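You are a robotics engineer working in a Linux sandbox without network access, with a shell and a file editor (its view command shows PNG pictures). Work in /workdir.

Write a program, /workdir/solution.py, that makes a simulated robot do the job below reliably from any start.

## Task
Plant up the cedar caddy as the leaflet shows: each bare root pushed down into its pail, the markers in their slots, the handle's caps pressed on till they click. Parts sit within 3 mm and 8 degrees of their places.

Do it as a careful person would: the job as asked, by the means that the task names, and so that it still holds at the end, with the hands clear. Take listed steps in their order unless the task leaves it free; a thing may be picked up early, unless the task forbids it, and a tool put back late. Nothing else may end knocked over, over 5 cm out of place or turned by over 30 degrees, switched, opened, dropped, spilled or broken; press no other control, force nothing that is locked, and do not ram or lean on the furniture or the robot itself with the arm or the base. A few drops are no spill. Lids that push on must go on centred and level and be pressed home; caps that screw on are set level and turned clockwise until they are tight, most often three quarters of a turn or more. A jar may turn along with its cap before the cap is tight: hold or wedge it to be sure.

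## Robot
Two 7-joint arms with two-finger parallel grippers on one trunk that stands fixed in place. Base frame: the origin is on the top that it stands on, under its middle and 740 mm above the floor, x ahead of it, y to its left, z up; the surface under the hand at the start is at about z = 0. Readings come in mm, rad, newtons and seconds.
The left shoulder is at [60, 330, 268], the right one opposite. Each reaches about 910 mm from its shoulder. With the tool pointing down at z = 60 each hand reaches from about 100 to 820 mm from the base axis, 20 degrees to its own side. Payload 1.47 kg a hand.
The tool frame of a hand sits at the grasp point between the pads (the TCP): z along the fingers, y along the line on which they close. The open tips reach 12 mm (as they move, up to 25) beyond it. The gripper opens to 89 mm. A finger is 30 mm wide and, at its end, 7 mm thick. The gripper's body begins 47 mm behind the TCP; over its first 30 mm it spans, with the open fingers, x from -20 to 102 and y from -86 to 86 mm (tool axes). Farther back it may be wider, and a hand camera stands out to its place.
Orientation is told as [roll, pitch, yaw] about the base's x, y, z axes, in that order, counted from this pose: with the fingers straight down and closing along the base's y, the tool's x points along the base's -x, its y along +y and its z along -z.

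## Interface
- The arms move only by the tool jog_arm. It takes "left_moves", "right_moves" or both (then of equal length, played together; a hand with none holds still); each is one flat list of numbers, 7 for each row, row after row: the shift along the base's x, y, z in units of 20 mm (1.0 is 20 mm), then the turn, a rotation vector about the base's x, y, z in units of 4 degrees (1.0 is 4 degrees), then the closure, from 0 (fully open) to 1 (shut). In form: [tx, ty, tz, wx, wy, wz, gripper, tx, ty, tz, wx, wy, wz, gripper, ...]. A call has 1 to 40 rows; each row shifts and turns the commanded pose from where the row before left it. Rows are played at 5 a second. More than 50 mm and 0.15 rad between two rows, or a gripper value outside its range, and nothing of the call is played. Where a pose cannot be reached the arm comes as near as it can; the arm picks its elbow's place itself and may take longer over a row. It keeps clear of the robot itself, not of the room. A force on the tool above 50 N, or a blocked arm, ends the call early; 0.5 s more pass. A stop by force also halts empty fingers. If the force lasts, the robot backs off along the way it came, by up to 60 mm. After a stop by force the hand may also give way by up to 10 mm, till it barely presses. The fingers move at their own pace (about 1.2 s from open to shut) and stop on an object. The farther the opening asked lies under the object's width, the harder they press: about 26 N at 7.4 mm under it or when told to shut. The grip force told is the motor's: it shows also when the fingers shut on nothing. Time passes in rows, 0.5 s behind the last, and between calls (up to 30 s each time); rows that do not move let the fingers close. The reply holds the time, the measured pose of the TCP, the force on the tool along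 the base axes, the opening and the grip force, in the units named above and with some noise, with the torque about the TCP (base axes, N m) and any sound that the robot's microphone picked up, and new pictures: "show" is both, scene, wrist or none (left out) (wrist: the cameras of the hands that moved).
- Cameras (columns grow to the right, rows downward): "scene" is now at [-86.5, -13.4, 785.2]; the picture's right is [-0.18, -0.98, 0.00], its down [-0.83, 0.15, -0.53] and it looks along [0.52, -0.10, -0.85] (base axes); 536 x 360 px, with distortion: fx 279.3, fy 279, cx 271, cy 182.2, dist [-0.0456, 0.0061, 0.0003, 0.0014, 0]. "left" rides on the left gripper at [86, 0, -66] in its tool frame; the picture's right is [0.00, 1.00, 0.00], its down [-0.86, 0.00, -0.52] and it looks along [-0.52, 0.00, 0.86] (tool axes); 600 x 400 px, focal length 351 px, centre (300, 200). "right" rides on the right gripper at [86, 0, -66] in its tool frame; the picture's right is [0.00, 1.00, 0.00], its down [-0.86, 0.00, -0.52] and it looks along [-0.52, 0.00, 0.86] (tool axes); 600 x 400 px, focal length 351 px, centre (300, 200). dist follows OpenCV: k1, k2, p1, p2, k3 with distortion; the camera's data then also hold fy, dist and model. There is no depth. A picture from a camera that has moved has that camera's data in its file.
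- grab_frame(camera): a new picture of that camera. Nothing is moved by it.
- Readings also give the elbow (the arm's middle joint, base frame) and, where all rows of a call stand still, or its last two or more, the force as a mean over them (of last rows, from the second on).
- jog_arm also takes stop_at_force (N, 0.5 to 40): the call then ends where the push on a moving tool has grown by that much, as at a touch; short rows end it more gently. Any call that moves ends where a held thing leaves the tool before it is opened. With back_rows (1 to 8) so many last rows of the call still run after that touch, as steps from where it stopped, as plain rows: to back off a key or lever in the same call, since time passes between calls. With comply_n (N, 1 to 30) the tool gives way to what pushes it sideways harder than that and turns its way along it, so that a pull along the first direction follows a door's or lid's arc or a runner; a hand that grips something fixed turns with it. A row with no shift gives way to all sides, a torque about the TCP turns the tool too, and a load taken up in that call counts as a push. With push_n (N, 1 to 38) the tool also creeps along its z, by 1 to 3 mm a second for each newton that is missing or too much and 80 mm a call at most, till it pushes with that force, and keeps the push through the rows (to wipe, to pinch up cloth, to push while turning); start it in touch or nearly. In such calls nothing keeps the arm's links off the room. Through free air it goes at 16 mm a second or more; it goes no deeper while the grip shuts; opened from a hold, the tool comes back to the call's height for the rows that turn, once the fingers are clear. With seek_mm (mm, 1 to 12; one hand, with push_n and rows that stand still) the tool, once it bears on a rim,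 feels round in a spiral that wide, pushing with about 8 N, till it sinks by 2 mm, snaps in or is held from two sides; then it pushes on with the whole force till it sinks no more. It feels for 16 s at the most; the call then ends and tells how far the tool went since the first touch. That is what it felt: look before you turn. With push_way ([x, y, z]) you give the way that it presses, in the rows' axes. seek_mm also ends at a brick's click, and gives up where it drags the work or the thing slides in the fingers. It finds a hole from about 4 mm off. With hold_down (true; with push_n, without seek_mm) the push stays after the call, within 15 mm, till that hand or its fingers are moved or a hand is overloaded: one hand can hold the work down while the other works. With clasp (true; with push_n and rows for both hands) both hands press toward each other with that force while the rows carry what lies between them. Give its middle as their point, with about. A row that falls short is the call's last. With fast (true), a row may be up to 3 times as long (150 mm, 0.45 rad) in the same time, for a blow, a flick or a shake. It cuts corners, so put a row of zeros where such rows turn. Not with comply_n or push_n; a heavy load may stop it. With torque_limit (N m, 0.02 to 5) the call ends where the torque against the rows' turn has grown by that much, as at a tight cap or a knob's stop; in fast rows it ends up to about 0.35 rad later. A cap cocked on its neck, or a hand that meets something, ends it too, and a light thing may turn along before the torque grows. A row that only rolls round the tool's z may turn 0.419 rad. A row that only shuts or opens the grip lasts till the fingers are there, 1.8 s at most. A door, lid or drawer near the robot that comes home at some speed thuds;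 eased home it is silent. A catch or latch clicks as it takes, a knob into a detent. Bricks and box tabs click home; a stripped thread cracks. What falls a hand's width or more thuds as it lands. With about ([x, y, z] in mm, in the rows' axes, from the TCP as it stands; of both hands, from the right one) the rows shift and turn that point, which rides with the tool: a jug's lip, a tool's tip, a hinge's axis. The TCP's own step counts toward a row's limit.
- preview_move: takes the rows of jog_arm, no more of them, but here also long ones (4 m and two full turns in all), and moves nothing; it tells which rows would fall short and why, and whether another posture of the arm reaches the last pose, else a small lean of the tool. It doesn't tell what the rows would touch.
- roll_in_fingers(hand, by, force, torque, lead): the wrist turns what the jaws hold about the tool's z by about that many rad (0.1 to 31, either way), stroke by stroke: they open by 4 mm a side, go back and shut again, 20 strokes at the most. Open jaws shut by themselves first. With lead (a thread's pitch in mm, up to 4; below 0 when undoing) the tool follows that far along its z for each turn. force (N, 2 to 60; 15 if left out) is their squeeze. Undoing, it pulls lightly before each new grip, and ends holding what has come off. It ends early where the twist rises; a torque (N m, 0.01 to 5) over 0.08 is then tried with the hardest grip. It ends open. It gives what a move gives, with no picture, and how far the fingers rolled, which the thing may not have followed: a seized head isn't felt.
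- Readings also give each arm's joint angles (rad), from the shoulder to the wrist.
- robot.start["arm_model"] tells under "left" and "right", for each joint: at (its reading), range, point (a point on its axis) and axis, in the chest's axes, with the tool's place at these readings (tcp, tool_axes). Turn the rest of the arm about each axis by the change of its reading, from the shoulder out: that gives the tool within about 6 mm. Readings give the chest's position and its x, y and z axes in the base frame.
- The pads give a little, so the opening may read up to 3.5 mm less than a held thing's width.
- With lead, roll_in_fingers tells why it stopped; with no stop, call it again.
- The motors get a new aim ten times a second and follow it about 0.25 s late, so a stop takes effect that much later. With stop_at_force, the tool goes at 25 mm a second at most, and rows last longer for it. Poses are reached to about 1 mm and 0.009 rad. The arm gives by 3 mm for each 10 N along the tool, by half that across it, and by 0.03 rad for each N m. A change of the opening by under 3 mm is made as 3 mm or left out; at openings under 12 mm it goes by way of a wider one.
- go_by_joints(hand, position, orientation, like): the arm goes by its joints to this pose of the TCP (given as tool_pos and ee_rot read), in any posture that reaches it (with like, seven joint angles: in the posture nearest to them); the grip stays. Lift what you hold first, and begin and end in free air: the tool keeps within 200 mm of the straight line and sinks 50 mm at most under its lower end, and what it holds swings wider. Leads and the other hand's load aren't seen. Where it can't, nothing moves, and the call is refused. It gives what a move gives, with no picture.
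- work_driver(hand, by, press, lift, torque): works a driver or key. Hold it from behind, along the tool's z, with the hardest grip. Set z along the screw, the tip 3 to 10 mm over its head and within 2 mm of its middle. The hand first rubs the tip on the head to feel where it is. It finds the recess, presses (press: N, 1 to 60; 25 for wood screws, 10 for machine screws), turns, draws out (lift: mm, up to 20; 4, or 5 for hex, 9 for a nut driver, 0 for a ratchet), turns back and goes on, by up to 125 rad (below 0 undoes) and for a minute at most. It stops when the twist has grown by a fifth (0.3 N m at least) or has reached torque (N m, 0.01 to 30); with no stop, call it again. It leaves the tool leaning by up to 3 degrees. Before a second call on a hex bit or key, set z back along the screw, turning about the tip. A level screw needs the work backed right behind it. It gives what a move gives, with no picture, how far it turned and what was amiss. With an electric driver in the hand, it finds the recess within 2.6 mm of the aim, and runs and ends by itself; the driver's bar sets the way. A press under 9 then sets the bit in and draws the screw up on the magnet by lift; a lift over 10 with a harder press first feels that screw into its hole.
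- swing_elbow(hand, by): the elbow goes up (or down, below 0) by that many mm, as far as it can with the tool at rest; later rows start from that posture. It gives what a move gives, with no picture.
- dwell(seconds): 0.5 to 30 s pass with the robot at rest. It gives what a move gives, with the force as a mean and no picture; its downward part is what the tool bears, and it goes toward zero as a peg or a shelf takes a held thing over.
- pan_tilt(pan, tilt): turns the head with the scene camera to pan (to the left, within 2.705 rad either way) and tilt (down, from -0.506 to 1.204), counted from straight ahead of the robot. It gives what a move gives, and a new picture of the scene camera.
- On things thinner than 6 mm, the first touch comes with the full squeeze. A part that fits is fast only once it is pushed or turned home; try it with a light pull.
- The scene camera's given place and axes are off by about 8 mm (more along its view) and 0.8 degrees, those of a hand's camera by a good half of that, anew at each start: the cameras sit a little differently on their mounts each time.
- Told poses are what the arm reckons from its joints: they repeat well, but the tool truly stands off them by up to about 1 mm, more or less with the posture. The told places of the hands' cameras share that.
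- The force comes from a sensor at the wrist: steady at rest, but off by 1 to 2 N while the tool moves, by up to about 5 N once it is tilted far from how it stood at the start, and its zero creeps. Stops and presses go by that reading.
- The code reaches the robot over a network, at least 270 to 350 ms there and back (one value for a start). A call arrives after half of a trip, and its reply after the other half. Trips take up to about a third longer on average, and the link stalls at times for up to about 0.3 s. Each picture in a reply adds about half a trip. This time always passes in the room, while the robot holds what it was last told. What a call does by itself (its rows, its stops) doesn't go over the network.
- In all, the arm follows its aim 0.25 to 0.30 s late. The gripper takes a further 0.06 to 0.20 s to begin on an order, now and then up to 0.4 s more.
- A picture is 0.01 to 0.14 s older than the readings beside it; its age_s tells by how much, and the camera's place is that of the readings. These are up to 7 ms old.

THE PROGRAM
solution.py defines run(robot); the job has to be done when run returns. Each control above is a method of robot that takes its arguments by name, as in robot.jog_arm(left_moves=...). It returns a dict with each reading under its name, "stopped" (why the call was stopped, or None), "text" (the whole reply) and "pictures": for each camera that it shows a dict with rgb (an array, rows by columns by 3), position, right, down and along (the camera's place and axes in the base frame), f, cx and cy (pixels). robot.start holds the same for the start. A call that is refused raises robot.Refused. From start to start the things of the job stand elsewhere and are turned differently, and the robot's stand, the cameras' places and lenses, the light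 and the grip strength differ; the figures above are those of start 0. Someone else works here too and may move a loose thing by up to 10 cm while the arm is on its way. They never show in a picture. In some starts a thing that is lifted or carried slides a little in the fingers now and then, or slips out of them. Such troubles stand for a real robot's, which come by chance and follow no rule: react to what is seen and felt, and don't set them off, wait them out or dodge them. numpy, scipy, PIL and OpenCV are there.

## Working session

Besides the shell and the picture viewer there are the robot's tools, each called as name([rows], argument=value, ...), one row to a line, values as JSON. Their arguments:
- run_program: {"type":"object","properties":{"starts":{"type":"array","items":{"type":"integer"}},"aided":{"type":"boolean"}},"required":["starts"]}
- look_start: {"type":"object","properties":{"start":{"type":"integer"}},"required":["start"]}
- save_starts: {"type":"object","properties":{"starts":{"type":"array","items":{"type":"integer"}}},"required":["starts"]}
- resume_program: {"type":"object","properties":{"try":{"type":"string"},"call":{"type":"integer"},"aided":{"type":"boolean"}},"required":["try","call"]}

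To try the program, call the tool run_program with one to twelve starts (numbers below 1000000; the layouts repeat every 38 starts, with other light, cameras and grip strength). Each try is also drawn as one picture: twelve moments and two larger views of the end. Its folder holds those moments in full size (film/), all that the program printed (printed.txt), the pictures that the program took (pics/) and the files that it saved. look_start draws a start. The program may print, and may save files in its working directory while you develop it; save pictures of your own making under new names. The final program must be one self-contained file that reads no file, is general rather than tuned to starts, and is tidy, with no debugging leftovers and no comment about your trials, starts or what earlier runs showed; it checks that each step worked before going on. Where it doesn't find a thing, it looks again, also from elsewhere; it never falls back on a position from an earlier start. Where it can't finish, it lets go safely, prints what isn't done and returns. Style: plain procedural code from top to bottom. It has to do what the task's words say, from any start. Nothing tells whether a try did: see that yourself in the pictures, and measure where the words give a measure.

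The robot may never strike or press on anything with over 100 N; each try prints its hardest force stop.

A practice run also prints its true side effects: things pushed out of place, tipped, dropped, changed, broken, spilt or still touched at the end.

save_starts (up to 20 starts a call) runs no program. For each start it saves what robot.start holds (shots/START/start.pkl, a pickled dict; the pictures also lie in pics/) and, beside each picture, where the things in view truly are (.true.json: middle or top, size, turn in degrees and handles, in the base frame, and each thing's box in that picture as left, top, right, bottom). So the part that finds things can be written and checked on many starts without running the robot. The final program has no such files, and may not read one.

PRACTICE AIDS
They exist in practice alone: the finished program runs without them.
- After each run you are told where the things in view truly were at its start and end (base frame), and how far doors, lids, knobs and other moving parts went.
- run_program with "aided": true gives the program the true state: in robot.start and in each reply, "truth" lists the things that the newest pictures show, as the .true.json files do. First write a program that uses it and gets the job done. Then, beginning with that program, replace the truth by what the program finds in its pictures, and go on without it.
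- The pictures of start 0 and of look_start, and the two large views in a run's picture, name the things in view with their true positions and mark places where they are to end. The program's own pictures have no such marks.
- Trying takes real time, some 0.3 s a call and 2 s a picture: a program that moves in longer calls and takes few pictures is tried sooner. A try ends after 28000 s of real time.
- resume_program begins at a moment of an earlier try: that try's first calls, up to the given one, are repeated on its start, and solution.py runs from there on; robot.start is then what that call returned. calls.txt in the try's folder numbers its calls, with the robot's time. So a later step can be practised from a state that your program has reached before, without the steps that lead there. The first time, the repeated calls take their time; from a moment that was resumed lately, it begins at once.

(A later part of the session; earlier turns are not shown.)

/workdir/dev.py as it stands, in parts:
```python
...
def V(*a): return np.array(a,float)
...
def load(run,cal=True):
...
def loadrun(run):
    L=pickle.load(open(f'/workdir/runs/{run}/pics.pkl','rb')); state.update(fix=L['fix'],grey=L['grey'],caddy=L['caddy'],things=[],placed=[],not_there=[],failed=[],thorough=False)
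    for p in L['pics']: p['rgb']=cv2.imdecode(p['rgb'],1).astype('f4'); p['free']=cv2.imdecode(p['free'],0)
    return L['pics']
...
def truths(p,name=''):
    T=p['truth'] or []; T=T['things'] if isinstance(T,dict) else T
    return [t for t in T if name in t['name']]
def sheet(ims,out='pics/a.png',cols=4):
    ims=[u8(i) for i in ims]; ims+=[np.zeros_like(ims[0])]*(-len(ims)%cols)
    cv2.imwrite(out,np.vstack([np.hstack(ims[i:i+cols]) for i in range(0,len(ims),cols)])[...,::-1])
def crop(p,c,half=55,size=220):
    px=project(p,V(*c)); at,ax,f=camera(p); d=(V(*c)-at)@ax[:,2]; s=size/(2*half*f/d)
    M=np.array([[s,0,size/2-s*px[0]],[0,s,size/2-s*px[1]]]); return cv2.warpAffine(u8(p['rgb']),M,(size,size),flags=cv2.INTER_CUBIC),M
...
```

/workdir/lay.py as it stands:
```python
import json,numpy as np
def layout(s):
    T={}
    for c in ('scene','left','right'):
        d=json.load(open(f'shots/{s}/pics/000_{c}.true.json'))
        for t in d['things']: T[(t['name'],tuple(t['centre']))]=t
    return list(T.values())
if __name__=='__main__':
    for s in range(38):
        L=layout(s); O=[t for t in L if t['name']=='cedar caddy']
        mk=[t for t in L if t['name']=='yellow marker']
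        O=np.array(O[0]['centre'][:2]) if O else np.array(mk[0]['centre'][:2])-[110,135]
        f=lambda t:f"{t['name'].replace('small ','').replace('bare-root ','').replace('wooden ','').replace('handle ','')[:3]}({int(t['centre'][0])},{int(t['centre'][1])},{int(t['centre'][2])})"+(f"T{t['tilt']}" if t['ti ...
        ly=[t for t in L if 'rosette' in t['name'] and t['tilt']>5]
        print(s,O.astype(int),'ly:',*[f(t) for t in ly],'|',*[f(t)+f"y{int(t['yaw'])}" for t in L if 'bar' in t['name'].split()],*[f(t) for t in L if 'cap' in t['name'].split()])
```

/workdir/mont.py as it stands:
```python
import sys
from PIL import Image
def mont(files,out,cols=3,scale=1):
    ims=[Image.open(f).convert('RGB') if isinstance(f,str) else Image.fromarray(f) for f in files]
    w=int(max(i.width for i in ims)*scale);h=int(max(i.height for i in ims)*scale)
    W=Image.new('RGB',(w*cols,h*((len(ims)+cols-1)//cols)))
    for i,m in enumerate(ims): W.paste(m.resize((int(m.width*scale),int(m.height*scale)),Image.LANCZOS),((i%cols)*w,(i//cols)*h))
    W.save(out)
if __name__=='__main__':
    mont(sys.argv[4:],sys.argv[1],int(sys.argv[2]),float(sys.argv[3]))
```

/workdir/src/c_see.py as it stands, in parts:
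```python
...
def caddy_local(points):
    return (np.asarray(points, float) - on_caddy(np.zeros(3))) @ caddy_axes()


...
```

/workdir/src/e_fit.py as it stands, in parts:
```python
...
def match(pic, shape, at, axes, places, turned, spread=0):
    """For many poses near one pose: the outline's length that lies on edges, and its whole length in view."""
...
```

```bash
cd /workdir; cat x3.py; cat dev.py; cat log.sh; cat final.py; cat build.py; python - <<'E'
import pickle,glob,numpy as np
np.set_printoptions(precision=2,suppress=True,linewidth=200)
for s in range(38):
    try: d=pickle.load(open(f'shots/{s}/start.pkl','rb'))
    except Exception as e: continue
    print(s,np.array(d['left_joint angles']),np.array(d['right_joint angles']))
E
```

```text
GROUP_B=[(375.6, 110.6, 336.4), (372.8, 121.1, 354.4), (368.3, 133.7, 304.9), (498.9, 30.3, 355.6), (381.7, 85.7, 311.3), (377.1, 105.7, 370.2)]
_play=play; DROPS={'left':0}
def play(hand,poses,*a,**k):
    if len(poses)>6 and DROPS['left']>0 and state['picks'].get(hand) and reading(hand,'finger_gap')>1 and reading(hand,'finger_force')>1.0 and RND.random()<DROPS['p']:
        cut=int(RND.integers(2,len(poses))); _play(hand,poses[:cut]); old=state['closure'][hand]; DROPS['left']-=1
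        set_gap(hand,reading(hand,'finger_gap')+14,still=4); state['closure'][hand]=old; _play(hand,[],still=6)
        DEBUG(hand,'DROPPED',caddy_local(pose(hand)[0])); state['picks'].pop(hand)
        return _play(hand,poses[cut:],*a,**k)
    return _play(hand,poses,*a,**k)
def drop_test():
    global RND
    here=state['robot'].start['left_tool_pos']; RND=np.random.default_rng(int(here[0]*10)+SEED)
    b=any(np.linalg.norm(np.subtract(here,q))<1.5 for q in GROUP_B)
    for st,n,p in ([(seat_pails,1,.5),(set_markers,1,.3),(fit_handle,1,.5),(press_caps,1,.6)] if b else [(seat_pails,1,.5),(plant_rosettes,2,.3)]):
        DROPS.update(left=n,p=p)
        try: st(); checkpoint(st.__name__)
        except GiveUp as e:
            print('GIVEUP',e); print('GIVEUP',e,file=VERBOSE); DROPS['left']=0
            if CALLS[0]>CAP_CALLS: raise
            for h in HANDS: put_back(h)
            if st is seat_pails and not b: raise
SEED=0; CAP_CALLS=1100
import glob,pickle,time,os,sys
from mont import mont
SRC=''.join(open(f).read() for f in sorted(glob.glob('/workdir/src/[a-w]_*.py')))
exec(compile(SRC,'lib','exec'))
np.set_printoptions(precision=2,suppress=True,linewidth=170)
def V(*a): return np.array(a,float)
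RUNS=sorted(os.path.basename(os.path.dirname(f)) for f in glob.glob('/workdir/runs/01[89]_*/log.pkl'))
def load(run,cal=True):
    L=pickle.load(open(f'/workdir/runs/{run}/log.pkl','rb')); P=[]
    for p in L['pics']:
        q=prepare(p['hand'],p,p['gap']); q['tag']=p['tag']; q['tool']=p['tool']; q['other']=V(230,600 if p['hand']=='right' else -600,390); P.append(q)
    state['fix']={h:np.zeros(7) for h in HANDS}; state['grey']={}; state['things']=[]
    if cal: state.update(pickle.load(open(f'/workdir/runs/{run}/cal.pkl','rb')))
    if cal:
        for h in HANDS: learn_grey(h,[p for p in P if p['hand']==h and p['tag']=='calib'])
    return P,L['things']
def u8(a): return np.clip(a,0,255).astype('u1')
def loadrun(run):
    L=pickle.load(open(f'/workdir/runs/{run}/pics.pkl','rb')); state.update(fix=L['fix'],grey=L['grey'],caddy=L['caddy'],things=[],placed=[],not_there=[],failed=[],thorough=False)
    for p in L['pics']: p['rgb']=cv2.imdecode(p['rgb'],1).astype('f4'); p['free']=cv2.imdecode(p['free'],0)
    return L['pics']
def at_call(P,n): return [p for p in P if p['call']<=n][-1]
def truths(p,name=''):
    T=p['truth'] or []; T=T['things'] if isinstance(T,dict) else T
    return [t for t in T if name in t['name']]
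def sheet(ims,out='pics/a.png',cols=4):
    ims=[u8(i) for i in ims]; ims+=[np.zeros_like(ims[0])]*(-len(ims)%cols)
    cv2.imwrite(out,np.vstack([np.hstack(ims[i:i+cols]) for i in range(0,len(ims),cols)])[...,::-1])
def crop(p,c,half=55,size=220):
    px=project(p,V(*c)); at,ax,f=camera(p); d=(V(*c)-at)@ax[:,2]; s=size/(2*half*f/d)
    M=np.array([[s,0,size/2-s*px[0]],[0,s,size/2-s*px[1]]]); return cv2.warpAffine(u8(p['rgb']),M,(size,size),flags=cv2.INTER_CUBIC),M
def draw(p,shape,at,axis,half,size=200,c=None):
    im,M=crop(p,at if c is None else c,half,size); A=swing(UP,axis); pts,_=outline(p,shape,at,A); px=project(p,at+pts@A.T)@M[:,:2].T+M[:,2]
    for x,y in px: cv2.circle(im,(int(round(x)),int(round(y))),0,(255,0,255),-1)
    return im
def tooled(p,h=None):
    q,R=p['poses'][h or p['hand']]; return dict(p,at=(p['at']-q)@R,axes=R.T@p['axes'])
def DEBUG(*a): pass
#!/bin/bash
# log.sh run [from-pattern]: compact debug log
grep -v "PREVIEW\|offset\|side views\| there 0\| there 1\|lying?\|marker fit" runs/$1/debug.txt | sed -n "/${2:-.}/,\$p" | sed 's/| F.*gap/| g/; s/ t[0-9]* / /; s/  */ /g; s/\(snap\)\+/snap/' | awk '/squeeze/{printf "%s/%s ",$4,$5; next} /STOP.*held thing/{printf "!%s ",$1;next} {print substr($0,1,'${W:-130}')}'
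"""final.py -> solution.py without dev code"""
import glob,re
src=''.join(open(f).read() for f in sorted(glob.glob('/workdir/src/[a-v]_*.py')))
out=[]; L=src.split('\n'); i=0
while i<len(L):
    if L[i].lstrip().startswith('DEBUG('):
        d=0
        while True:
            d+=L[i].count('(')-L[i].count(')'); i+=1
            if d==0: break
        continue
    out.append(L[i]); i+=1
src='\n'.join(out); assert 'DEBUG' not in src and 'tell(' not in src
compile(src,'solution','exec'); open('/workdir/solution.py','w').write(src); print(len(out),'lines')
"""build.py stage[,stage...] [run checkpoint]  -> dev solution.py"""
import glob,sys,base64,zlib,re
src=''.join(open(f).read() for f in sorted(glob.glob('/workdir/src/[a-v]_*.py')))+open('/workdir/src/x_dev.py').read()
if len(sys.argv)>4: src+=open(sys.argv[4]).read()
restore=None; first=0
if len(sys.argv)>2 and sys.argv[2]!='-':
    restore=base64.b64encode(zlib.compress(open(f'/workdir/runs/{sys.argv[2]}/cp_{sys.argv[3]}.pkl','rb').read())).decode()
    first=int(re.search(r'#(\d+) checkpoint '+sys.argv[3],open(f'/workdir/runs/{sys.argv[2]}/debug.txt').read())[1]); print('resume at call',first)
src+=f'\ndef run(robot):\n    dev_run(robot,[{sys.argv[1]}],{restore!r},{first})\n'
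compile(src,'solution','exec'); open('/workdir/solution.py','w').write(src)
0 [ 0.86 -0.3  -0.21  2.14 -0.07  1.3  -2.46] [ 1.29 -0.76 -0.76  2.27 -0.5   1.48 -2.41]
1 [ 0.85 -0.28 -0.19  2.13 -0.05  1.29 -2.46] [ 1.4  -0.56 -0.81  2.1  -0.4   1.46 -2.42]
2 [ 0.67 -0.31 -0.05  2.07 -0.02  1.39 -2.52] [ 1.33 -0.69 -0.78  2.22 -0.47  1.46 -2.42]
3 [ 1.07 -0.47 -0.42  2.19 -0.19  1.39 -2.41] [ 1.38 -0.62 -0.82  2.2  -0.45  1.41 -2.4 ]
4 [ 0.19  0.26  0.47  1.53 -0.12  1.39 -2.48] [-1.03 -0.16  0.73  2.05  0.12  1.21  2.79]
5 [ 1.07 -0.41 -0.39  2.07 -0.15  1.46 -2.42] [ 1.07 -0.56 -0.43  2.23 -0.23  1.44 -2.41]
6 [ 0.57 -0.14  0.14  1.94  0.02  1.35 -2.44] [ 1.28 -0.78 -0.67  2.08 -0.46  1.7  -2.44]
7 [ 0.7  -0.21 -0.02  2.04 -0.    1.31 -2.46] [ 1.3  -0.72 -0.8   2.31 -0.5   1.4  -2.41]
8 [ 0.46  0.11  0.22  1.68 -0.03  1.35 -2.46] [-1.14 -0.27  0.74  1.99  0.19  1.36  2.68]
9 [ 0.5  -0.03  0.06  1.96  0.    1.22 -2.58] [ 1.1  -0.63 -0.43  2.15 -0.25  1.57 -2.4 ]
10 [ 1.06 -0.42 -0.38  2.01 -0.15  1.52 -2.43] [ 1.25 -0.83 -0.72  2.26 -0.51  1.57 -2.42]
11 [ 1.07 -0.54 -0.42  2.15 -0.21  1.49 -2.41] [ 1.08 -0.37 -0.4   2.07 -0.14  1.42 -2.41]
12 [ 0.84 -0.27 -0.17  2.   -0.04  1.41 -2.46] [ 1.38 -0.59 -0.84  2.23 -0.44  1.35 -2.41]
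13 [ 0.45  0.19  0.3   1.54 -0.06  1.42 -2.39] [-1.09 -0.51  0.61  2.01  0.29  1.56  2.6 ]
14 [ 0.46  0.15  0.24  1.47 -0.04  1.52 -2.44] [-0.95 -0.76  0.59  2.23  0.39  1.58  2.64]
15 [ 0.74 -0.26  0.1   1.9   0.03  1.5  -2.3 ] [ 1.08 -0.72 -0.43  2.19 -0.28  1.63 -2.41]
16 [ 1.06 -0.39 -0.39  2.11 -0.15  1.4  -2.42] [ 1.36 -0.62 -0.78  2.13 -0.43  1.49 -2.42]
17 [ 0.72 -0.31  0.09  1.94  0.03  1.51 -2.33] [ 1.36 -0.65 -0.81  2.21 -0.46  1.43 -2.41]
18 [ 0.44  0.16  0.28  1.55 -0.04  1.44 -2.42] [-1.11 -0.22  0.72  2.02  0.15  1.3   2.7 ]
19 [ 1.07 -0.42 -0.39  2.08 -0.16  1.46 -2.42] [ 1.1  -0.56 -0.43  2.13 -0.22  1.52 -2.41]
20 [ 0.42  0.29  0.33  1.55 -0.09  1.32 -2.39] [-1.21 -0.45  0.8   2.22  0.33  1.27  2.57]
21 [ 1.06 -0.37 -0.38  2.02 -0.13  1.47 -2.42] [ 1.31 -0.74 -0.72  2.13 -0.46  1.61 -2.43]
22 [ 0.73 -0.24 -0.07  2.12 -0.02  1.26 -2.47] [ 1.32 -0.7  -0.73  2.12 -0.45  1.58 -2.43]
23 [ 1.06 -0.38 -0.39  2.09 -0.14  1.41 -2.42] [ 1.09 -0.68 -0.43  2.15 -0.27  1.62 -2.4 ]
24 [ 1.07 -0.4  -0.4   2.16 -0.15  1.35 -2.41] [ 1.29 -0.74 -0.78  2.3  -0.5   1.44 -2.41]
25 [ 0.44  0.16  0.29  1.6  -0.04  1.38 -2.42] [-1.18 -0.4   0.62  2.11  0.23  1.37  2.49]
26 [ 0.83 -0.26 -0.17  1.9  -0.04  1.5  -2.46] [ 1.28 -0.76 -0.78  2.31 -0.51  1.44 -2.41]
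27 [ 0.94 -0.37 -0.29  2.08 -0.1   1.41 -2.45] [ 1.02 -0.49 -0.38  2.13 -0.17  1.47 -2.44]
28 [ 0.69 -0.24 -0.03  2.1  -0.01  1.28 -2.48] [ 1.4  -0.54 -0.87  2.24 -0.42  1.29 -2.42]
29 [ 1.06 -0.35 -0.37  2.05 -0.13  1.41 -2.42] [ 1.62 -0.75 -0.97  2.05 -0.59  1.57 -2.34]
30 [ 0.67 -0.35 -0.27  2.12 -0.09  1.36 -2.71] [ 1.04 -0.43 -0.38  2.09 -0.15  1.46 -2.43]
31 [ 1.07 -0.43 -0.41  2.2  -0.17  1.34 -2.41] [ 1.45 -0.39 -0.88  2.1  -0.3   1.31 -2.46]
32 [ 0.41  0.08  0.23  1.64 -0.02  1.43 -2.49] [-1.62 -1.17  0.99  2.22  0.9   1.74  2.27]
33 [ 0.27  0.21  0.38  1.43 -0.08  1.52 -2.49] [-1.3  -0.26  0.11  1.94  0.03  1.46  1.94]
34 [ 0.84 -0.26 -0.16  2.07 -0.04  1.33 -2.46] [-1.58 -1.18  0.92  2.16  0.86  1.83  2.31]
35 [ 0.81 -0.2  -0.11  1.89 -0.02  1.45 -2.44] [ 1.26 -0.81 -0.71  2.23 -0.49  1.58 -2.43]
36 [ 0.86 -0.3  -0.2   1.93 -0.06  1.5  -2.47] [ 1.08 -0.58 -0.43  2.16 -0.23  1.51 -2.41]
37 [-0.99 -0.55  0.56  2.18  0.28  1.45  2.61] [ 0.65 -0.2   0.02  2.06  0.01  1.28 -2.46]
```

```bash
cd /workdir; for s in 27 30; do echo == $s; grep -E "shove|DROPPED|GIVEUP" runs/049_start$s/debug.txt | cut -c1-190 | head -16; done
```

```text
== 27
#108 t242 l DROPPED [ 18.6 248. 249.6] | F [ 0.5 -0.1 -0.4] gap 48.0 0.0  
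#286 t600 r DROPPED [ -35.9 -270.1 329.8] | F [-0.2 -0.9 -0.5] gap 32.8 0.1  
#580 t1118 r DROPPED [ -35.9 -270.2 410.1] | F [ 0.2 -0.8 -0.6] gap 29.6 0.2  
#746 t1436 r shove ([ 487.8 -440.8  51.3] [-59.4 -59.4 -0. ] [-0.45 0.45 -0.77] 6.03 -23.07) | F [-1.1 -1.2 -0.5] gap 0.0 22.7  
#749 t1454 r  shove down [-0.43 0.16 0.11] | F [ 1.1 -1.3 -0.9] gap 0.0 22.5  
#751 t1458 r  shoved [-28.4 -27.6  0.5] | F [ 1. -1.3 -1. ] gap 0.0 22.6  stopped in row 7 (right hand): the force on the to
#760 t1472 r shove ([ 488.1 -446.2  51.3] [-72.7 -42.  -0. ] [-0.32 0.56 -0.77] 6.00 -7.02) | F [-1.1 -1.1 -0.3] gap 0.0 22.3  
#763 t1493 r  shove down [ 0.5 -0.23 -0.04] | F [ 0.9 -1.4 -0.6] gap 0.0 23.2  
#765 t1497 r  shoved [-16.2 -9.9  0.2] | F [ 1.2 -1.8 -0.1] gap 0.0 22.2  stopped in row 4 (right hand): the force on the to
#774 t1510 r shove ([ 488.1 -447.1  52.5] [-72.7 -42.  -0. ] [-0.32 0.56 -0.77] 6.00 -7.56) | F [-1.2 -0.9 -0.3] gap 0.0 23.1  
#777 t1532 r  shove down [0.05 0.24 0.55] | F [ 0.9 -1. -0.9] gap 0.0 23.1  
#779 t1537 r  shoved [-35. -20.5  0.6] | F [ 1.2 -1.3 -0.9] gap 0.0 23.2  stopped in row 7 (right hand): the force on the to
#788 t1552 r shove ([ 479.7 -446.6  51.5] [-72.7 -42.  -0. ] [-0.32 0.56 -0.77] 3.28 -5.01) | F [-0.9 -1.2 -0.4] gap 0.0 22.0  
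#791 t1574 r  shove down [-0.08 -0.33 0.25] | F [ 1. -1.3 -0.8] gap 0.0 22.8  
#793 t1577 r  shoved [-5.5 -3.9 0.9] | F [ 1.5 -1.2 -0.7] gap 0.0 22.3  stopped in row 3 (right hand): the force on the to
#802 t1590 r shove ([ 479.8 -446.7  51.4] [-72.7 -42.  -0. ] [-0.32 0.56 -0.77] 3.17 -4.45) | F [-1.1 -1.1 -0.4] gap 0.0 22.8  
== 30
#111 t255 l DROPPED [ 33.3 268.3 250.1] | F [ 0.1 0. -0.1] gap 48.0 0.1  
#294 t591 r DROPPED [ 8.7 35.3 249.9] | F [ 0.1 0.2 -0.1] gap 38.2 0.0  
#398 t777 r DROPPED [ -33. -269.9 329.7] | F [0.3 0.4 0.1] gap 37.1 0.0  
#860 t1670 r shove ([292.  25.2 48.7] [ -0. -44. -0.] [ 0.34 -0.  -0.94] 3.00 21.47) | F [ 0.4 -0.2 0.2] gap 49.1 0.0  
#863 t1685 r  shove down [-0.26 -0.02 -0.21] | F [0.4 0. 0.2] gap 0.0 20.4  
#865 t1689 r  shoved [ -0.3 -44.4 -0.2] | F [ 0.2 -0.1 -0.1] gap 0.0 20.4  
#877 t1725 r shove ([291.  -2.4 49. ] [ -0. -44. -0.] [ 0.34 -0.  -0.94] 3.02 20.94) | F [0.6 0.2 0.1] gap 0.0 20.3  
#880 t1741 r  shove down [ 0.22 0.42 -0.67] | F [ 0.7 -0.3 0.2] gap 0.0 20.4  
#882 t1745 r  shoved [ 0. -40.8  0.3] | F [ 0.5 -0.1 0.3] gap 0.0 20.2  stopped in row 7 (right hand): the force on the to
#894 t1780 r shove ([298. -28.8 50.4] [ -0. -44. -0.] [ 0. 0. -1.] 3.06 17.62) | F [ 0.5 0. -0.1] gap 0.0 20.3  
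#897 t1797 r  shove down [ 0.49 0.46 -0.13] | F [0.8 0. 0.4] gap 0.0 20.6  
#899 t1802 r  shoved [ 0.7 -42.2  0.1] | F [ 0.7 -0.1 0.1] gap 0.0 20.8  stopped in row 7 (right hand): the force on the to
#911 t1835 r shove ([292.7 -58.7 46.7] [ -0. -44. -0.] [ 0. 0. -1.] 3.16 19.80) | F [ 0.5 -0.2 0.1] gap 0.0 20.5  
#914 t1852 r  shove down [0.26 0.31 0.06] | F [ 0.5 -0.2 0.5] gap 0.0 20.8  
#916 t1856 r  shoved [ -0.4 -43.5 -0.2] | F [0.9 0.2 0.4] gap 0.0 20.1  
#928 t1889 r shove ([289.9 -88.7 45.4] [ -0. -84. -0.] [ 0. 0. -1.] 2.42 22.58) | F [0.4 0. 0.1] gap 0.0 20.7  
```

```bash
cd /workdir; cat > t_x.py <<'E'
from dev import *
ims=[]
for run,call,name in (('049_start27',745,'rosette'),('049_start30',927,'rosette'),('049_start23',None,'rosette'),('049_start31',None,'marker')):
    txt=open(f'runs/{run}/debug.txt').read().split('\n')
    L=[l for l in txt if ' shove ' in l and 'down' not in l]
    print(run,[l[:100] for l in L[:1]+L[-1:]],[l[:100] for l in txt if 'GIVEUP' in l])
    call=call or int(L[0].split()[0][1:])
    prev=[l for l in txt if l.startswith('#') and int(l.split()[0][1:])<=call and f' {name} ' in l and 'fit' not in l and 'fallen' not in l][-1]; print(prev[:200])
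    at=np.array([float(v) for v in prev.split('[')[1].split(']')[0].split()])
    P=loadrun(run); pics=[p for p in P if p['call']<=call][-3:]
    print(caddy_local(at),[(t['name'],t['centre'],t['tilt']) for t in truths(pics[-1],name) if np.linalg.norm(V(*t['centre'])-at)<45])
    ims+=[crop(p,at,70,260)[0] for p in pics]
    del P
sheet(ims,cols=6)
E
python t_x.py; python -c "import mujoco" 2>&1 | tail -1
```

```text
049_start27 ['#746 t1436 r shove ([ 487.8 -440.8  51.3] [-59.4 -59.4 -0. ] [-0.45 0.45 -0.77] 6.03 -23.07) | F [-1', '#830 t1668 r shove ([ 397.4 -460.8  50.4] [ 81.1 -21.7  0. ] [ 0.17 0.62 -0.77] 2.05 3.33) | F [-1.1'] ['GIVEUP there is no room to take a rosette']
#745 t1436 r rosette red [ 450.8 -461.7  25.5] [ 0.86 -0.36 0.35] 1.24 0 None | F [-1.1 -1.2 -0.5] gap 0.0 22.7  
[  84.48 -372.38   25.5 ] [('bare-root red rosette', [438.0, -456.0, 18.0], 67)]
049_start30 ['#860 t1670 r shove ([292.  25.2 48.7] [ -0. -44. -0.] [ 0.34 -0.  -0.94] 3.00 21.47) | F [ 0.4 -0.2 ', '#962 t1992 r shove ([ 291.3 -184.3  45.2] [ 0. 44. 0.] [ 0. 0. -1.] 6.00 19.15) | F [0.5 0.1 0.6] ga'] ['GIVEUP there is no room to take a rosette']
#927 t1889 r rosette blue [ 286.3 -129.7  23.8] [-0.75 0.58 0.32] 1.31 0 None | F [0.4 0. 0.1] gap 0.0 20.7  
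[-78.56 -39.52  23.8 ] [('bare-root blue rosette', [299.0, -136.0, 19.0], 69)]
049_start23 ['#896 t1813 r shove None | F [0.4 1.2 0.7] gap 0.0 22.8  ', '#939 t1940 l shove None | F [0.6 1. 1. ] gap 68.0 0.1  '] ['GIVEUP there is no room to take a rosette']
#896 t1813 r rosette blue [ 405.5 -319.1  44.9] [0. 0. 1.] 1.00 0 None | F [0.4 1.2 0.7] gap 0.0 22.8  
[  39.95 -178.06   44.9 ] [('bare-root blue rosette', [405.0, -316.0, 31.0], 7)]
049_start31 ['#547 t1132 l shove None | F [ 0.3 -0.2 -0.2] gap 0.0 18.0  ', '#617 t1359 r shove None | F [0.4 0.3 0.3] gap 88.8 0.0  '] ['GIVEUP there is no room to take a marker']
#547 t1132 l marker yellow [300.9  9.6 25.1] [-0.22 -0.98 -0.01] 0.73 0 None | F [ 0.3 -0.2 -0.2] gap 0.0 18.0  
[-64.32  99.26  25.1 ] [('green marker', [325.0, 12.0, 48.0], 0), ('yellow marker', [305.0, 29.0, 25.0], 90)]
```

View /workdir/pics/a.png

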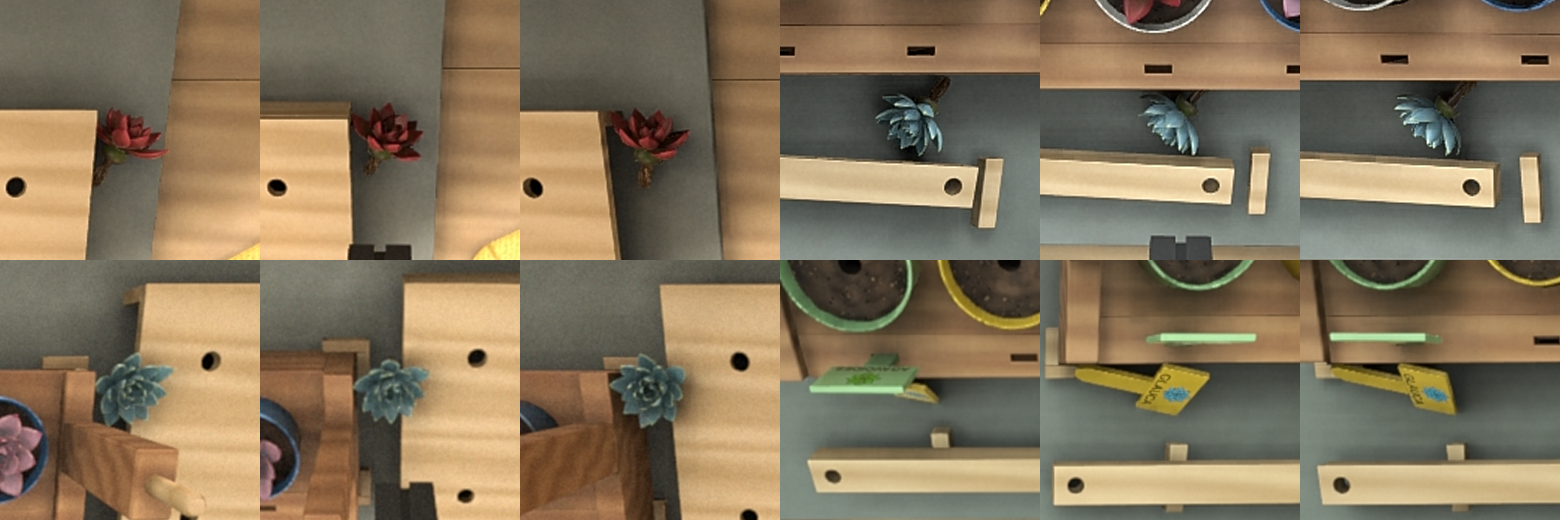

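```bash
cd /workdir; echo 36; sed -n '/checkpoint set_markers/,$p' runs/049_start36/debug.txt | cut -c1-170 | head -24; echo 33; grep -n "cap cap" runs/049_start33/debug.txt runs/049_start29/debug.txt runs/048_start29/debug.txt| cut -c1-170 | head -12;  echo 21; sed -n '/checkpoint fit_handle/,$p' runs/049_start21/debug.txt | grep -v "there\|offset"| cut -c1-190 | tail -32; python - <<'E'
from lay import *
for s in range(38):
    L=layout(s)
    if s==0: print(type(L), L if not isinstance(L,(list,dict)) else list(L)[:3])
E
```

```text
36
#449 checkpoint set_markers
#462 PREVIEW : row 18 (row 18: joint 1, 2 at its end (1 is at the shoulder); short by 18.0 mm and 0.0 rad; another posture of the arm
#463 PREVIEW : row 18 (row 18: joint 1, 2 at its end (1 is at the shoulder); short by 41.0 mm and 0.0 rad; another posture of the arm
#464 PREVIEW : row 18 (row 18: joint 1, 2 at its end (1 is at the shoulder); short by 56.0 mm and 0.0 rad; another posture of the arm
#465 PREVIEW : row 14, 15 (row 14: the arm would meet the robot's body; short by 38.0 mm and 0.0 rad; another posture of the arm reac
#466 PREVIEW : row 14, 15 (row 14: the arm would meet the robot's body; short by 18.0 mm and 0.0 rad; another posture of the arm reac
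#467 PREVIEW : row 14, 15 (row 14: joint 1, 2 at its end (1 is at the shoulder); short by 5.0 mm and 0.0 rad; another posture of the 
#467 t1021 r bar bar [ 166.1 -139.6  18.1] [-0.07 0.01 1. ] 1.00 32 None | F [-1. -0.6 1. ] gap 67.9 0.0  
#477 PREVIEW : row 11, 12, 13, 14, 15 (row 11: the arm would meet the other arm; short by 5.0 mm and 0.07 rad; another posture of the
#478 PREVIEW : row 10, 11, 12, 13, 14, 15 (row 10: the arm would meet the other arm; short by 7.0 mm and 0.07 rad; another posture of
#479 PREVIEW : row 9, 10, 11, 12, 13, 14, 15 (row 9: the arm would meet the other arm; short by 8.0 mm and 0.07 rad; another posture 
#479 t1042 l bar bar [ 166.1 -139.1  19. ] [-0.06 0.01 1. ] 0.93 16 None | F [-0.2 0.3 0.1] gap 13.9 0.0  
#492 PREVIEW : row 18 (row 18: joint 1, 2 at its end (1 is at the shoulder); short by 18.0 mm and 0.0 rad; another posture of the arm
#493 PREVIEW : row 18 (row 18: joint 1, 2 at its end (1 is at the shoulder); short by 41.0 mm and 0.0 rad; another posture of the arm
#494 PREVIEW : row 18 (row 18: joint 1, 2 at its end (1 is at the shoulder); short by 56.0 mm and 0.0 rad; another posture of the arm
#495 PREVIEW : row 14, 15 (row 14: the arm would meet the robot's body; short by 37.0 mm and 0.0 rad; another posture of the arm reac
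#496 PREVIEW : row 14, 15 (row 14: the arm would meet the robot's body; short by 17.0 mm and 0.0 rad; another posture of the arm reac
#497 PREVIEW : row 15 (row 15: joint 1, 2 at its end (1 is at the shoulder); short by 61.0 mm and 0.0 rad; another posture of the arm
#497 t1086 r bar bar [ 165.9 -139.5  17.9] [-0.07 0.01 1. ] 1.01 32 None | F [-0.5 -0.5 0.3] gap 67.9 0.1  
#507 PREVIEW : row 11, 12, 13, 14, 15 (row 11: the arm would meet the other arm; short by 5.0 mm and 0.07 rad; another posture of the
#508 PREVIEW : row 10, 11, 12, 13, 14 (row 10: the arm would meet the other arm; short by 11.0 mm and 0.105 rad; another posture of t
#509 PREVIEW : row 10, 11, 12, 13, 14, 15 (row 10: the arm would meet the other arm; short by 15.0 mm and 0.122 rad; another posture 
#509 t1107 l bar bar [ 166. -139.  18.8] [-0.06 0.01 1. ] 0.94 16 None | F [-0.3 0.6 0.5] gap 13.9 0.1  
#522 PREVIEW : row 18 (row 18: joint 1, 2 at its end (1 is at the shoulder); short by 18.0 mm and 0.0 rad; another posture of the arm
33
runs/049_start33/debug.txt:1:#48 t127 l [ 364.8 -189.8  0. ] ((pai None [ 465. -235.] 6.83) (pai None [387. 31.] 6.02) (pai None [309. 184.] 2.37) (pai None [409. 166.] 2
runs/049_start29/debug.txt:1:#48 t124 l [365.1 -89.7 -0. ] ((pai None [389. 133.] 7.73) (pai None [300. 132.] 3.60) (pai None [380. 272.] 2.42) (pai None [548. 220.] 2.08
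runs/049_start29/debug.txt:86:#554 t1221 r cap cap [ 202.1 -376.2  17.4] [ 0. -0. 1.] 0.86 508 (5.71 16.71 12 22 40) | F [0.5 0.4 0.3] gap 88.9 0.1  
runs/049_start29/debug.txt:106:#607 t1308 r cap cap [ 141.6 -364.7  9.1] [-0. 0. 1.] 0.86 60 None | F [ 0.1 0. -0.2] gap 0.0 18.3  
runs/049_start29/debug.txt:110:#617 t1331 l cap cap [ 140.4 -366.8  10.7] [0. 0. 1.] 0.91 10 None | F [-0.2 -0.6 -0.4] gap 14.1 0.1  
runs/049_start29/debug.txt:122:#635 t1356 r cap cap [ 141.4 -364.9  8.4] [0. 0. 1.] 0.86 50 None | F [ 0.2 -0.4 -0.1] gap 0.0 18.2  
runs/049_start29/debug.txt:128:#647 t1379 l cap cap [ 140.8 -366.6  11.5] [0. 0. 1.] 0.91 16 None | F [-0.2 -0.7 -0.2] gap 14.1 0.1  
runs/049_start29/debug.txt:139:#669 t1428 r cap cap [ 129.1 -370.8  9. ] [-0. -0. 1.] 0.83 16 None | F [0. 0.2 0.5] gap 0.0 19.2  
runs/049_start29/debug.txt:151:#685 t1458 r cap cap [ 129. -371.   8.9] [-0. -0. 1.] 0.83 16 None | F [0.1 0.1 0.4] gap 0.0 19.2  
runs/049_start29/debug.txt:163:#701 t1487 r cap cap [ 128.9 -370.9  8.7] [0. 0. 1.] 0.83 12 None | F [ 0.2 -0.1 0.6] gap 0.0 18.7  
runs/049_start29/debug.txt:175:#717 t1515 r cap cap [ 129. -370.9  8.7] [-0. -0. 1.] 0.83 12 None | F [0.3 0. 0.4] gap 0.0 19.0  
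runs/049_start29/debug.txt:187:#733 t1543 r cap cap [ 129. -371.4  8.8] [-0. 0. 1.] 0.83 12 None | F [-0.1 0.5 0.4] gap 0.0 18.5  
21
#710 t1525 l  sought 15.32 | F [ 1.7 -0.2 8.2] gap 20.4 24.0  
#710 t1525 l cap on 15.32 [-0.2 0.3 15.3] thudthudsnapthud | F [ 1.7 -0.2 8.2] gap 20.4 24.0  
#717 STOP stopped in row 8 (left hand): the held thing left the tool; the commanded pose is now the 
#717 THUD
#717 t1542 l travel failed [330. 181.5 330. ] [329.8 181.3 329.8] 203.80 404.28 | F [1. 0.8 0.3] gap 0.0 19.2 thud stopped in row 8 (left hand): the held thing left 
#757 PREVIEW : row 6 (row 6: joint 1 at its end (1 is at the shoulder); short by 33.0 mm and 0.0 rad; another posture of the arm reac
#758 PREVIEW : row 15 (row 15: joint 1, 7 at its end (1 is at the shoulder); short by 91.0 mm and 0.017 rad; another posture of the a
#759 PREVIEW : row 6, 7, 8, 9 (row 6: joint 1, 2 at its end (1 is at the shoulder); short by 15.0 mm and 0.087 rad; another posture o
#760 PREVIEW : row 6, 7, 8 (row 6: the arm would meet the robot's body; short by 31.0 mm and 0.0 rad; another posture of the arm reac
#761 PREVIEW : row 13, 14, 15, 16 (row 13: joint 1, 7 at its end (1 is at the shoulder); short by 5.0 mm and 0.122 rad; another postu
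#762 PREVIEW : row 6, 7, 8, 9, 10 (row 6: joint 1 at its end (1 is at the shoulder); short by 9.0 mm and 0.052 rad; another posture o
#762 t1632 l cap cap [349.8 185.4 19.3] [-1.  0.04 -0.07] 0.87 40 None | F [1.1 1.1 0.3] gap 0.0 19.3  
#770 PREVIEW : row 4, 5, 6 (row 4: the arm would meet the other arm; short by 39.0 mm and 0.105 rad; another posture of the arm reach
#771 PREVIEW : row 9, 10, 11, 12, 13, 14 (row 9: the arm would meet the other arm; short by 3.0 mm and 0.07 rad; another posture of t
#772 PREVIEW : row 4, 5, 6, 7, 8, 9 (row 4: the arm would meet the other arm; short by 27.0 mm and 0.14 rad; another posture of the a
#772 t1654 r cap cap [350.3 185.9 20.1] [-1.  0.07 0.03] 0.88 48 None | F [0.3 0. 1.2] gap 37.9 0.1  
#782 PREVIEW : row 6 (row 6: joint 1, 2 at its end (1 is at the shoulder); short by 39.0 mm and 0.0 rad; another posture of the arm r
#783 PREVIEW : row 14, 15 (row 14: joint 1, 7 at its end (1 is at the shoulder); short by 21.0 mm and 0.052 rad; another posture of t
#784 PREVIEW : row 6, 7, 8, 9 (row 6: joint 1, 2 at its end (1 is at the shoulder); short by 17.0 mm and 0.105 rad; another posture o
#785 PREVIEW : row 6, 7, 8 (row 6: the arm would meet the robot's body; short by 31.0 mm and 0.0 rad; another posture of the arm reac
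#786 PREVIEW : row 13, 14, 15, 16 (row 13: joint 1, 7 at its end (1 is at the shoulder); short by 5.0 mm and 0.122 rad; another postu
#787 PREVIEW : row 6, 7, 8, 9, 10 (row 6: the arm would meet the robot's body; short by 9.0 mm and 0.052 rad; another posture of the 
#787 t1682 l cap cap [350.1 185.6 19.9] [-1.  0.07 0.04] 0.86 48 None | F [1.4 1.2 0.2] gap 0.0 19.4  
#795 PREVIEW : row 4, 5, 6, 7 (row 4: the arm would meet the other arm; short by 43.0 mm and 0.105 rad; another posture of the arm re
#796 PREVIEW : row 9, 10, 11, 12, 13, 14, 15 (row 9: the arm would meet the other arm; short by 5.0 mm and 0.14 rad; another posture 
#797 PREVIEW : row 3, 4, 5, 6, 7, 8, 9 (row 3: the arm would meet the other arm; short by 4.0 mm and 0.017 rad; another posture of th
#797 t1705 r cap cap [350.3 185.9 19.7] [-1.  0.06 0.02] 0.87 44 None | F [0.7 0. 1. ] gap 37.9 0.1  
#798 t1705 r shove ([320.3 177.9 31.9] [42.5 11.4 0. ] [ 0. 0. -1.] 3.67 -31.80) | F [0.7 0. 1. ] gap 37.9 0.1  
#801 t1717 r  shove down [-0.2 -0.6 1.7] | F [0.4 0.7 0.6] gap 0.0 19.0  stopped in row 7 (right hand): the force on the to
#803 t1721 r  shoved [42.1 10.9 2.8] | F [0.4 0.4 0.1] gap 0.0 18.8  
#814 t1745 l cap cap [386.8 198.4 20.1] [-1.  -0.06 -0.06] 0.87 48 (3.40 13.63 58.70 22 38) | F [1.4 1.5 0.1] gap 0.0 19.6  
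#825 checkpoint drop_test
<class 'list'> [{'name': 'small green pail', 'centre': [427.0, 229.0, 33.0], 'size': [55.0, 55.0, 50.0], 'yaw': -164.0, 'tilt': 0, 'foot_top_z': [8.0, 58.0]}, {'name': 'green marker', 'centre': [475.0, 185.0, 40.0], 'size': [40.0, 3.0, 64.0], 'yaw': -90.0, 'tilt': 0, 'foot_top_z': [8.0, 72.0]}, {'name': 'small yellow pail', 'centre': [300.0, 130.0, 33.0], 'size': [55.0, 55.0, 50.0], 'yaw': -90.0, 'tilt': 0, 'foot_top_z': [8.0, 58.0]}]
```

```bash
cd /workdir; python - <<'E'
import glob,re,os
for f in sorted(glob.glob('runs/0[2-4]*/debug.txt')):
    t=open(f).read()
    if 'DROPPED' in t or '049' in f: continue
    L=t.split('\n'); last=None; out=[]; n=0; kinds={}
    for l in L:
        m=re.match(r'#(\d+) t(\d+) (\w) (pail|rosette|marker|bar|cap) \w+ \[',l)
        if m and 'None |' not in l: last=(m[4],int(m[1])); kinds[m[4]]=kinds.get(m[4],0)+1
        if 'THUD' in l and last: out.append(f'{last[0]}+{int(l.split()[0][1:])-last[1]}')
    if kinds and ('04' in f[5:7] or out): print(f[5:-10],''.join(f'{k[0]}{v}' for k,v in kinds.items()),out,[l[7:50] for l in L if l.startswith('GIVEUP')])
E
python - <<'E'
import sys; sys.path.insert(0,'/workdir')
from lay import *
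for s in range(38):
    L=layout(s); o=[t for t in L if 'caddy' in t['name']]
    print(s,[t['centre'][:2] for t in o][:1],[(t['centre'],t['yaw']) for t in L if 'bar' in t['name'] and 'bare' not in t['name']],[t['centre'][:2] for t in L if 'cap' in t['name']])
E
```

```text
020_start2 p7 ['pail+10'] ['the pails could not all be seated']
042_start0 b4c4 [] []
042_start8 b4c5 [] []
043_start24 p8r12m4 [] ['a marker was not found']
043_start3 p8r6m4b4c5 [] []
043_start35 p17 [] ['the pails could not all be seated']
043_start8 p8r6m4b4c5 [] []
044_start1 p8r7m4b5c2 [] ['there is no room to take the cap cap']
044_start11 p8r4m4b4c13 [] ['the caps could not both be pressed on']
044_start12 p8r4m4b6 [] ['the handle bar does not go on its pegs']
044_start13 p15 [] ['the pails could not all be seated']
044_start14 p6 [] ['there is no room to take the white pail']
044_start20 p12r20 [] ['the rosettes could not all be planted']
044_start29 p9r5m4 [] ['the handle bar does not go on its pegs']
044_start35 p7 ['pail+8'] ['there is no room to take the green pail']
044_start4 p17 [] ['the pails could not all be seated']
044_start6 p9r2 [] ['a blue rosette was not found']
044_start9 p8r4m4b4c5 [] []
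046_start15 m4 [] []
046_start16 m4 [] []
046_start17 m4 [] []
046_start9 m3 [] ['there is no room to take a marker']
047_start13 p8m4 [] []
047_start14 p8m3 [] ['the markers could not all be set']
047_start18 p9m3 [] ['the markers could not all be set']
047_start35 p9m2 [] ['the markers could not all be set']
047_start4 p8m3 [] ['the markers could not all be set']
047_start5 p8m5 [] []
048_start1 p11r5 ['rosette+55'] ['there is no room to take a rosette']
048_start11 p11r4m5b4c4 [] []
048_start12 p8r6m4b4c4 [] []
048_start19 p8r1 [] ['there is no room to put a rosette down']
048_start20 p8r7m4b4c4 [] []
048_start21 p9 ['pail+8', 'pail+8'] ['there is no room to take a pail']
048_start23 p8r13m4 ['marker+7'] ['there is no room to take a marker']
048_start27 p9r3 [] ['there is no room to take a rosette']
048_start28 p8r4m4b4c5 [] []
048_start29 p8r5m4b4c2 [] ['there is no room to take a cap']
048_start30 p9r5 ['rosette+29'] ['the rosettes could not all be planted']
048_start6 p10r5 ['rosette+34', 'rosette+39'] ['no more pale rosette was found']
0 [[365.0, -90.0]] [([250.0, -90.0, 25.0], -90.0)] [[259.0, -438.0], [207.0, -120.0]]
1 [[365.0, -90.0]] [([170.0, -9.0, 12.0], -75.0)] [[247.0, -408.0], [277.0, -310.0]]
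2 [[365.0, -90.0]] [([250.0, -90.0, 25.0], -90.0)] [[178.0, -46.0], [158.0, -139.0]]
3 [[365.0, -90.0]] [([174.0, -243.0, 7.0], -89.0)] [[244.0, 18.0], [219.0, -189.0]]
4 [[636.0, -190.0]] [([161.0, -128.0, 7.0], 90.0)] []
5 [[365.0, -90.0]] [([179.0, 45.0, 13.0], 107.0)] [[248.0, -270.0], [246.0, -462.0]]
6 [[365.0, -140.0]] [([215.0, -96.0, 19.0], 105.0)] [[210.0, -387.0]]
7 [[365.0, -140.0]] [([180.0, -389.0, 12.0], 96.0)] [[274.0, -106.0], [214.0, -128.0]]
8 [[636.0, -190.0]] [([178.0, -43.0, 7.0], -86.0)] [[92.0, -245.0], [275.0, -240.0]]
9 [[636.0, -90.0]] [([250.0, -90.0, 25.0], -90.0)] [[203.0, -28.0], [162.0, -351.0]]
10 [[365.0, -90.0]] [([250.0, -90.0, 25.0], -90.0)] [[179.0, -131.0]]
11 [[365.0, 10.0]] [([250.0, 10.0, 25.0], -90.0)] [[123.0, -154.0], [95.0, -12.0]]
12 [[365.0, -90.0]] [([181.0, -59.0, 7.0], 87.0)] [[235.0, -468.0], [253.0, -328.0]]
13 [[636.0, -190.0]] [([250.0, -190.0, 25.0], -90.0)] [[212.0, -161.0]]
14 [[365.0, -190.0]] [([185.0, -3.0, 13.0], 81.0)] [[186.0, -248.0]]
15 [[365.0, -190.0]] [([182.0, -113.0, 7.0], 92.0)] [[251.0, -375.0]]
16 [[365.0, -90.0]] [([208.0, -76.0, 15.0], 82.0)] [[205.0, -334.0], [82.0, -181.0]]
17 [[365.0, -90.0]] [([177.0, -19.0, 12.0], 103.0)] [[261.0, -223.0], [206.0, -298.0]]
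18 [[636.0, -190.0]] [([230.0, -223.0, 22.0], 111.0)] []
19 [[365.0, -90.0]] [([250.0, -90.0, 25.0], -90.0)] [[174.0, -133.0], [204.0, -206.0]]
20 [[636.0, -190.0]] [([250.0, -190.0, 25.0], -90.0)] [[206.0, -258.0]]
21 [[365.0, -90.0]] [([250.0, -90.0, 25.0], -90.0)] [[202.0, -159.0], [151.0, -281.0]]
22 [[365.0, -90.0]] [([169.0, 2.0, 11.0], -99.0)] [[202.0, -384.0], [255.0, -437.0]]
23 [[365.0, -140.0]] [([175.0, -151.0, 7.0], -89.0)] [[278.0, -214.0], [276.0, -451.0]]
24 [[365.0, -90.0]] [([203.0, -129.0, 18.0], 105.0)] [[245.0, -310.0], [206.0, -349.0]]
25 [[636.0, -190.0]] [([250.0, -190.0, 25.0], -90.0)] [[124.0, -230.0]]
26 [[315.0, -90.0]] [([134.0, 11.0, 13.0], 98.0)] [[53.0, -141.0], [229.0, -73.0]]
27 [[365.0, -90.0]] [([250.0, -90.0, 25.0], -90.0)] [[175.0, -87.0], [171.0, -159.0]]
28 [[365.0, -90.0]] [([149.0, -114.0, 12.0], -114.0)] [[186.0, -385.0], [278.0, -258.0]]
29 [[365.0, -90.0]] [([147.0, -146.0, 19.0], -22.0)] [[201.0, -378.0], [141.0, -367.0]]
30 [[365.0, -90.0]] [([265.0, -2.0, 25.0], -91.0)] [[139.0, -220.0], [230.0, -439.0]]
31 [[365.0, -90.0]] [([250.0, -90.0, 25.0], -90.0)] [[268.0, -279.0], [209.0, -138.0]]
32 [[365.0, -190.0]] [([208.0, -227.0, 19.0], -77.0)] []
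33 [[636.0, -190.0]] [([196.0, -62.0, 15.0], -74.0)] [[205.0, -302.0], [147.0, -365.0]]
34 [[365.0, -140.0]] [([157.0, -193.0, 7.0], -82.0)] []
35 [[365.0, -90.0]] [([151.0, -120.0, 7.0], 93.0)] [[217.0, -398.0]]
36 [[365.0, -90.0]] [([166.0, -140.0, 11.0], 101.0)] [[276.0, -455.0], [217.0, -438.0]]
37 [[365.0, 110.0]] [([261.0, 1.0, 24.0], 89.0)] [[67.0, 84.0], [158.0, 5.0]]
```

```bash
cd /workdir; for s in 1 30 6; do echo == $s; grep -v "PREVIEW\|offset\|there\|lying" runs/048_start$s/debug.txt | grep -B9 -A1 THUD | sed 's/| F.*gap/| g/; s/  */ /g' | cut -c1-170; done
```

```text
== 1
#223 t473 r squeeze 44.50 0.00 | g 44.1 0.0 
#228 t479 r squeeze 42.90 0.03 | g 43.2 0.1 
#233 t485 r squeeze 41.30 0.63 | g 41.1 0.2 
#236 STOP stopped in row 1 (right hand): the held thing left the tool; the commanded pose is now the
#239 t492 r squeeze 40.09 0.90 | g 39.9 0.8 
#244 t498 r squeeze 39.22 0.90 | g 39.6 1.0 
#249 t504 r squeeze 38.34 1.27 | g 38.7 1.2 
#263 t535 r held [ 0.5 -2.9 13.9] [-0.02 -0.01 -1. ] was [ 0. 0. 14.9] [ 0. 0. -1.] (0.80 0.80 0.79 0.63 0.73) 0.80 | g 38.7 1.3 
#269 STOP stopped in row 5 (right hand): the held thing left the tool; the commanded pose is now the
#269 THUD
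#273 t547 r side views 60 0 60 | g 38.1 0.2 
== 30
#442 t843 r in pail [ 0.2 -0.75 -0.06] ((bare-root pink rosette (376.00 -192.00 63.00) 0)) | g 45.6 0.0 
#457 t871 r pressed -2.11 1.80 16.57 snapsnapsnap | g 0.0 20.2 snap 
#465 t882 r rosette red [ 501.7 -439. 23.4] [-0.79 0.52 0.31] 1.61 147 (4.30 19.58 26 32.30 48.30) | g 0.0 20.6 
#474 t901 r squeeze 36.80 0.67 | g 37.1 0.6 
#479 t908 r squeeze 35.63 0.90 | g 35.9 0.7 
#481 STOP stopped in row 2 (right hand): the held thing left the tool; the commanded pose is now the
#484 t916 r squeeze 34.75 0.83 | g 35.1 0.8 
#489 t922 r squeeze 33.80 1.50 | g 34.7 1.1 
#494 STOP stopped in row 6 (right hand): the held thing left the tool; the commanded pose is now the
#494 THUD
GIVEUP the rosettes could not all be planted
== 6
#179 t394 l seated [-0.4 0.1 1. ] | g 68.4 0.0 
#179 checkpoint seat_pails
#187 t409 r rosette pale [ 496.6 -447.3 45.1] [0. 0. 1.] 1.00 332 (7.16 9.49 0 32.82 48.82) | g 68.1 0.0 
#196 t425 r squeeze 37.32 0.07 | g 36.9 0.1 
#201 t431 r squeeze 35.72 0.07 | g 35.9 0.0 
#206 t437 r squeeze 34.12 0.00 | g 34.1 0.0 
#211 t443 r squeeze 32.52 0.67 | g 32.5 0.5 
#216 t449 r squeeze 31.35 1.20 | g 32.0 1.3 
#221 STOP stopped in row 14 (right hand): the held thing left the tool; the commanded pose is now th
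#221 THUD
#221 t458 r travel failed [330. -90. 410.] [ 381.5 -132.5 381.2] 83.37 500.29 | g 31.2 0.1 thud stopped in row 14 (right hand): the held thing lef
--
#479 t885 r pressed -2.01 0.30 16.39 thudsnapsnap | g 0.0 23.4 snap 
#487 t897 r rosette pale [ 491.2 -158.6 24.1] [-0.85 -0.37 0.38] 1.55 52 (8.07 18.78 35 32.71 48.71) | g 0.0 22.5 
#496 t913 r squeeze 37.21 0.07 | g 36.9 0.1 
#501 t919 r squeeze 35.61 0.07 | g 35.6 0.0 
#506 t925 r squeeze 34.01 0.00 | g 33.5 0.0 
#508 STOP stopped in row 2 (right hand): the held thing left the tool; the commanded pose is now the
#511 t931 r squeeze 32.41 0.73 | g 32.5 0.9 
#516 t937 r squeeze 31.33 1.30 | g 32.0 1.1 
#526 STOP stopped in row 5 (right hand): the held thing left the tool; the commanded pose is now the
#526 THUD
#526 t957 r travel failed [330. -90. 330.] [330.3 -89.7 329.8] 143.37 436.95 | g 31.2 0.1 thud stopped in row 5 (right hand): the held thing left
```

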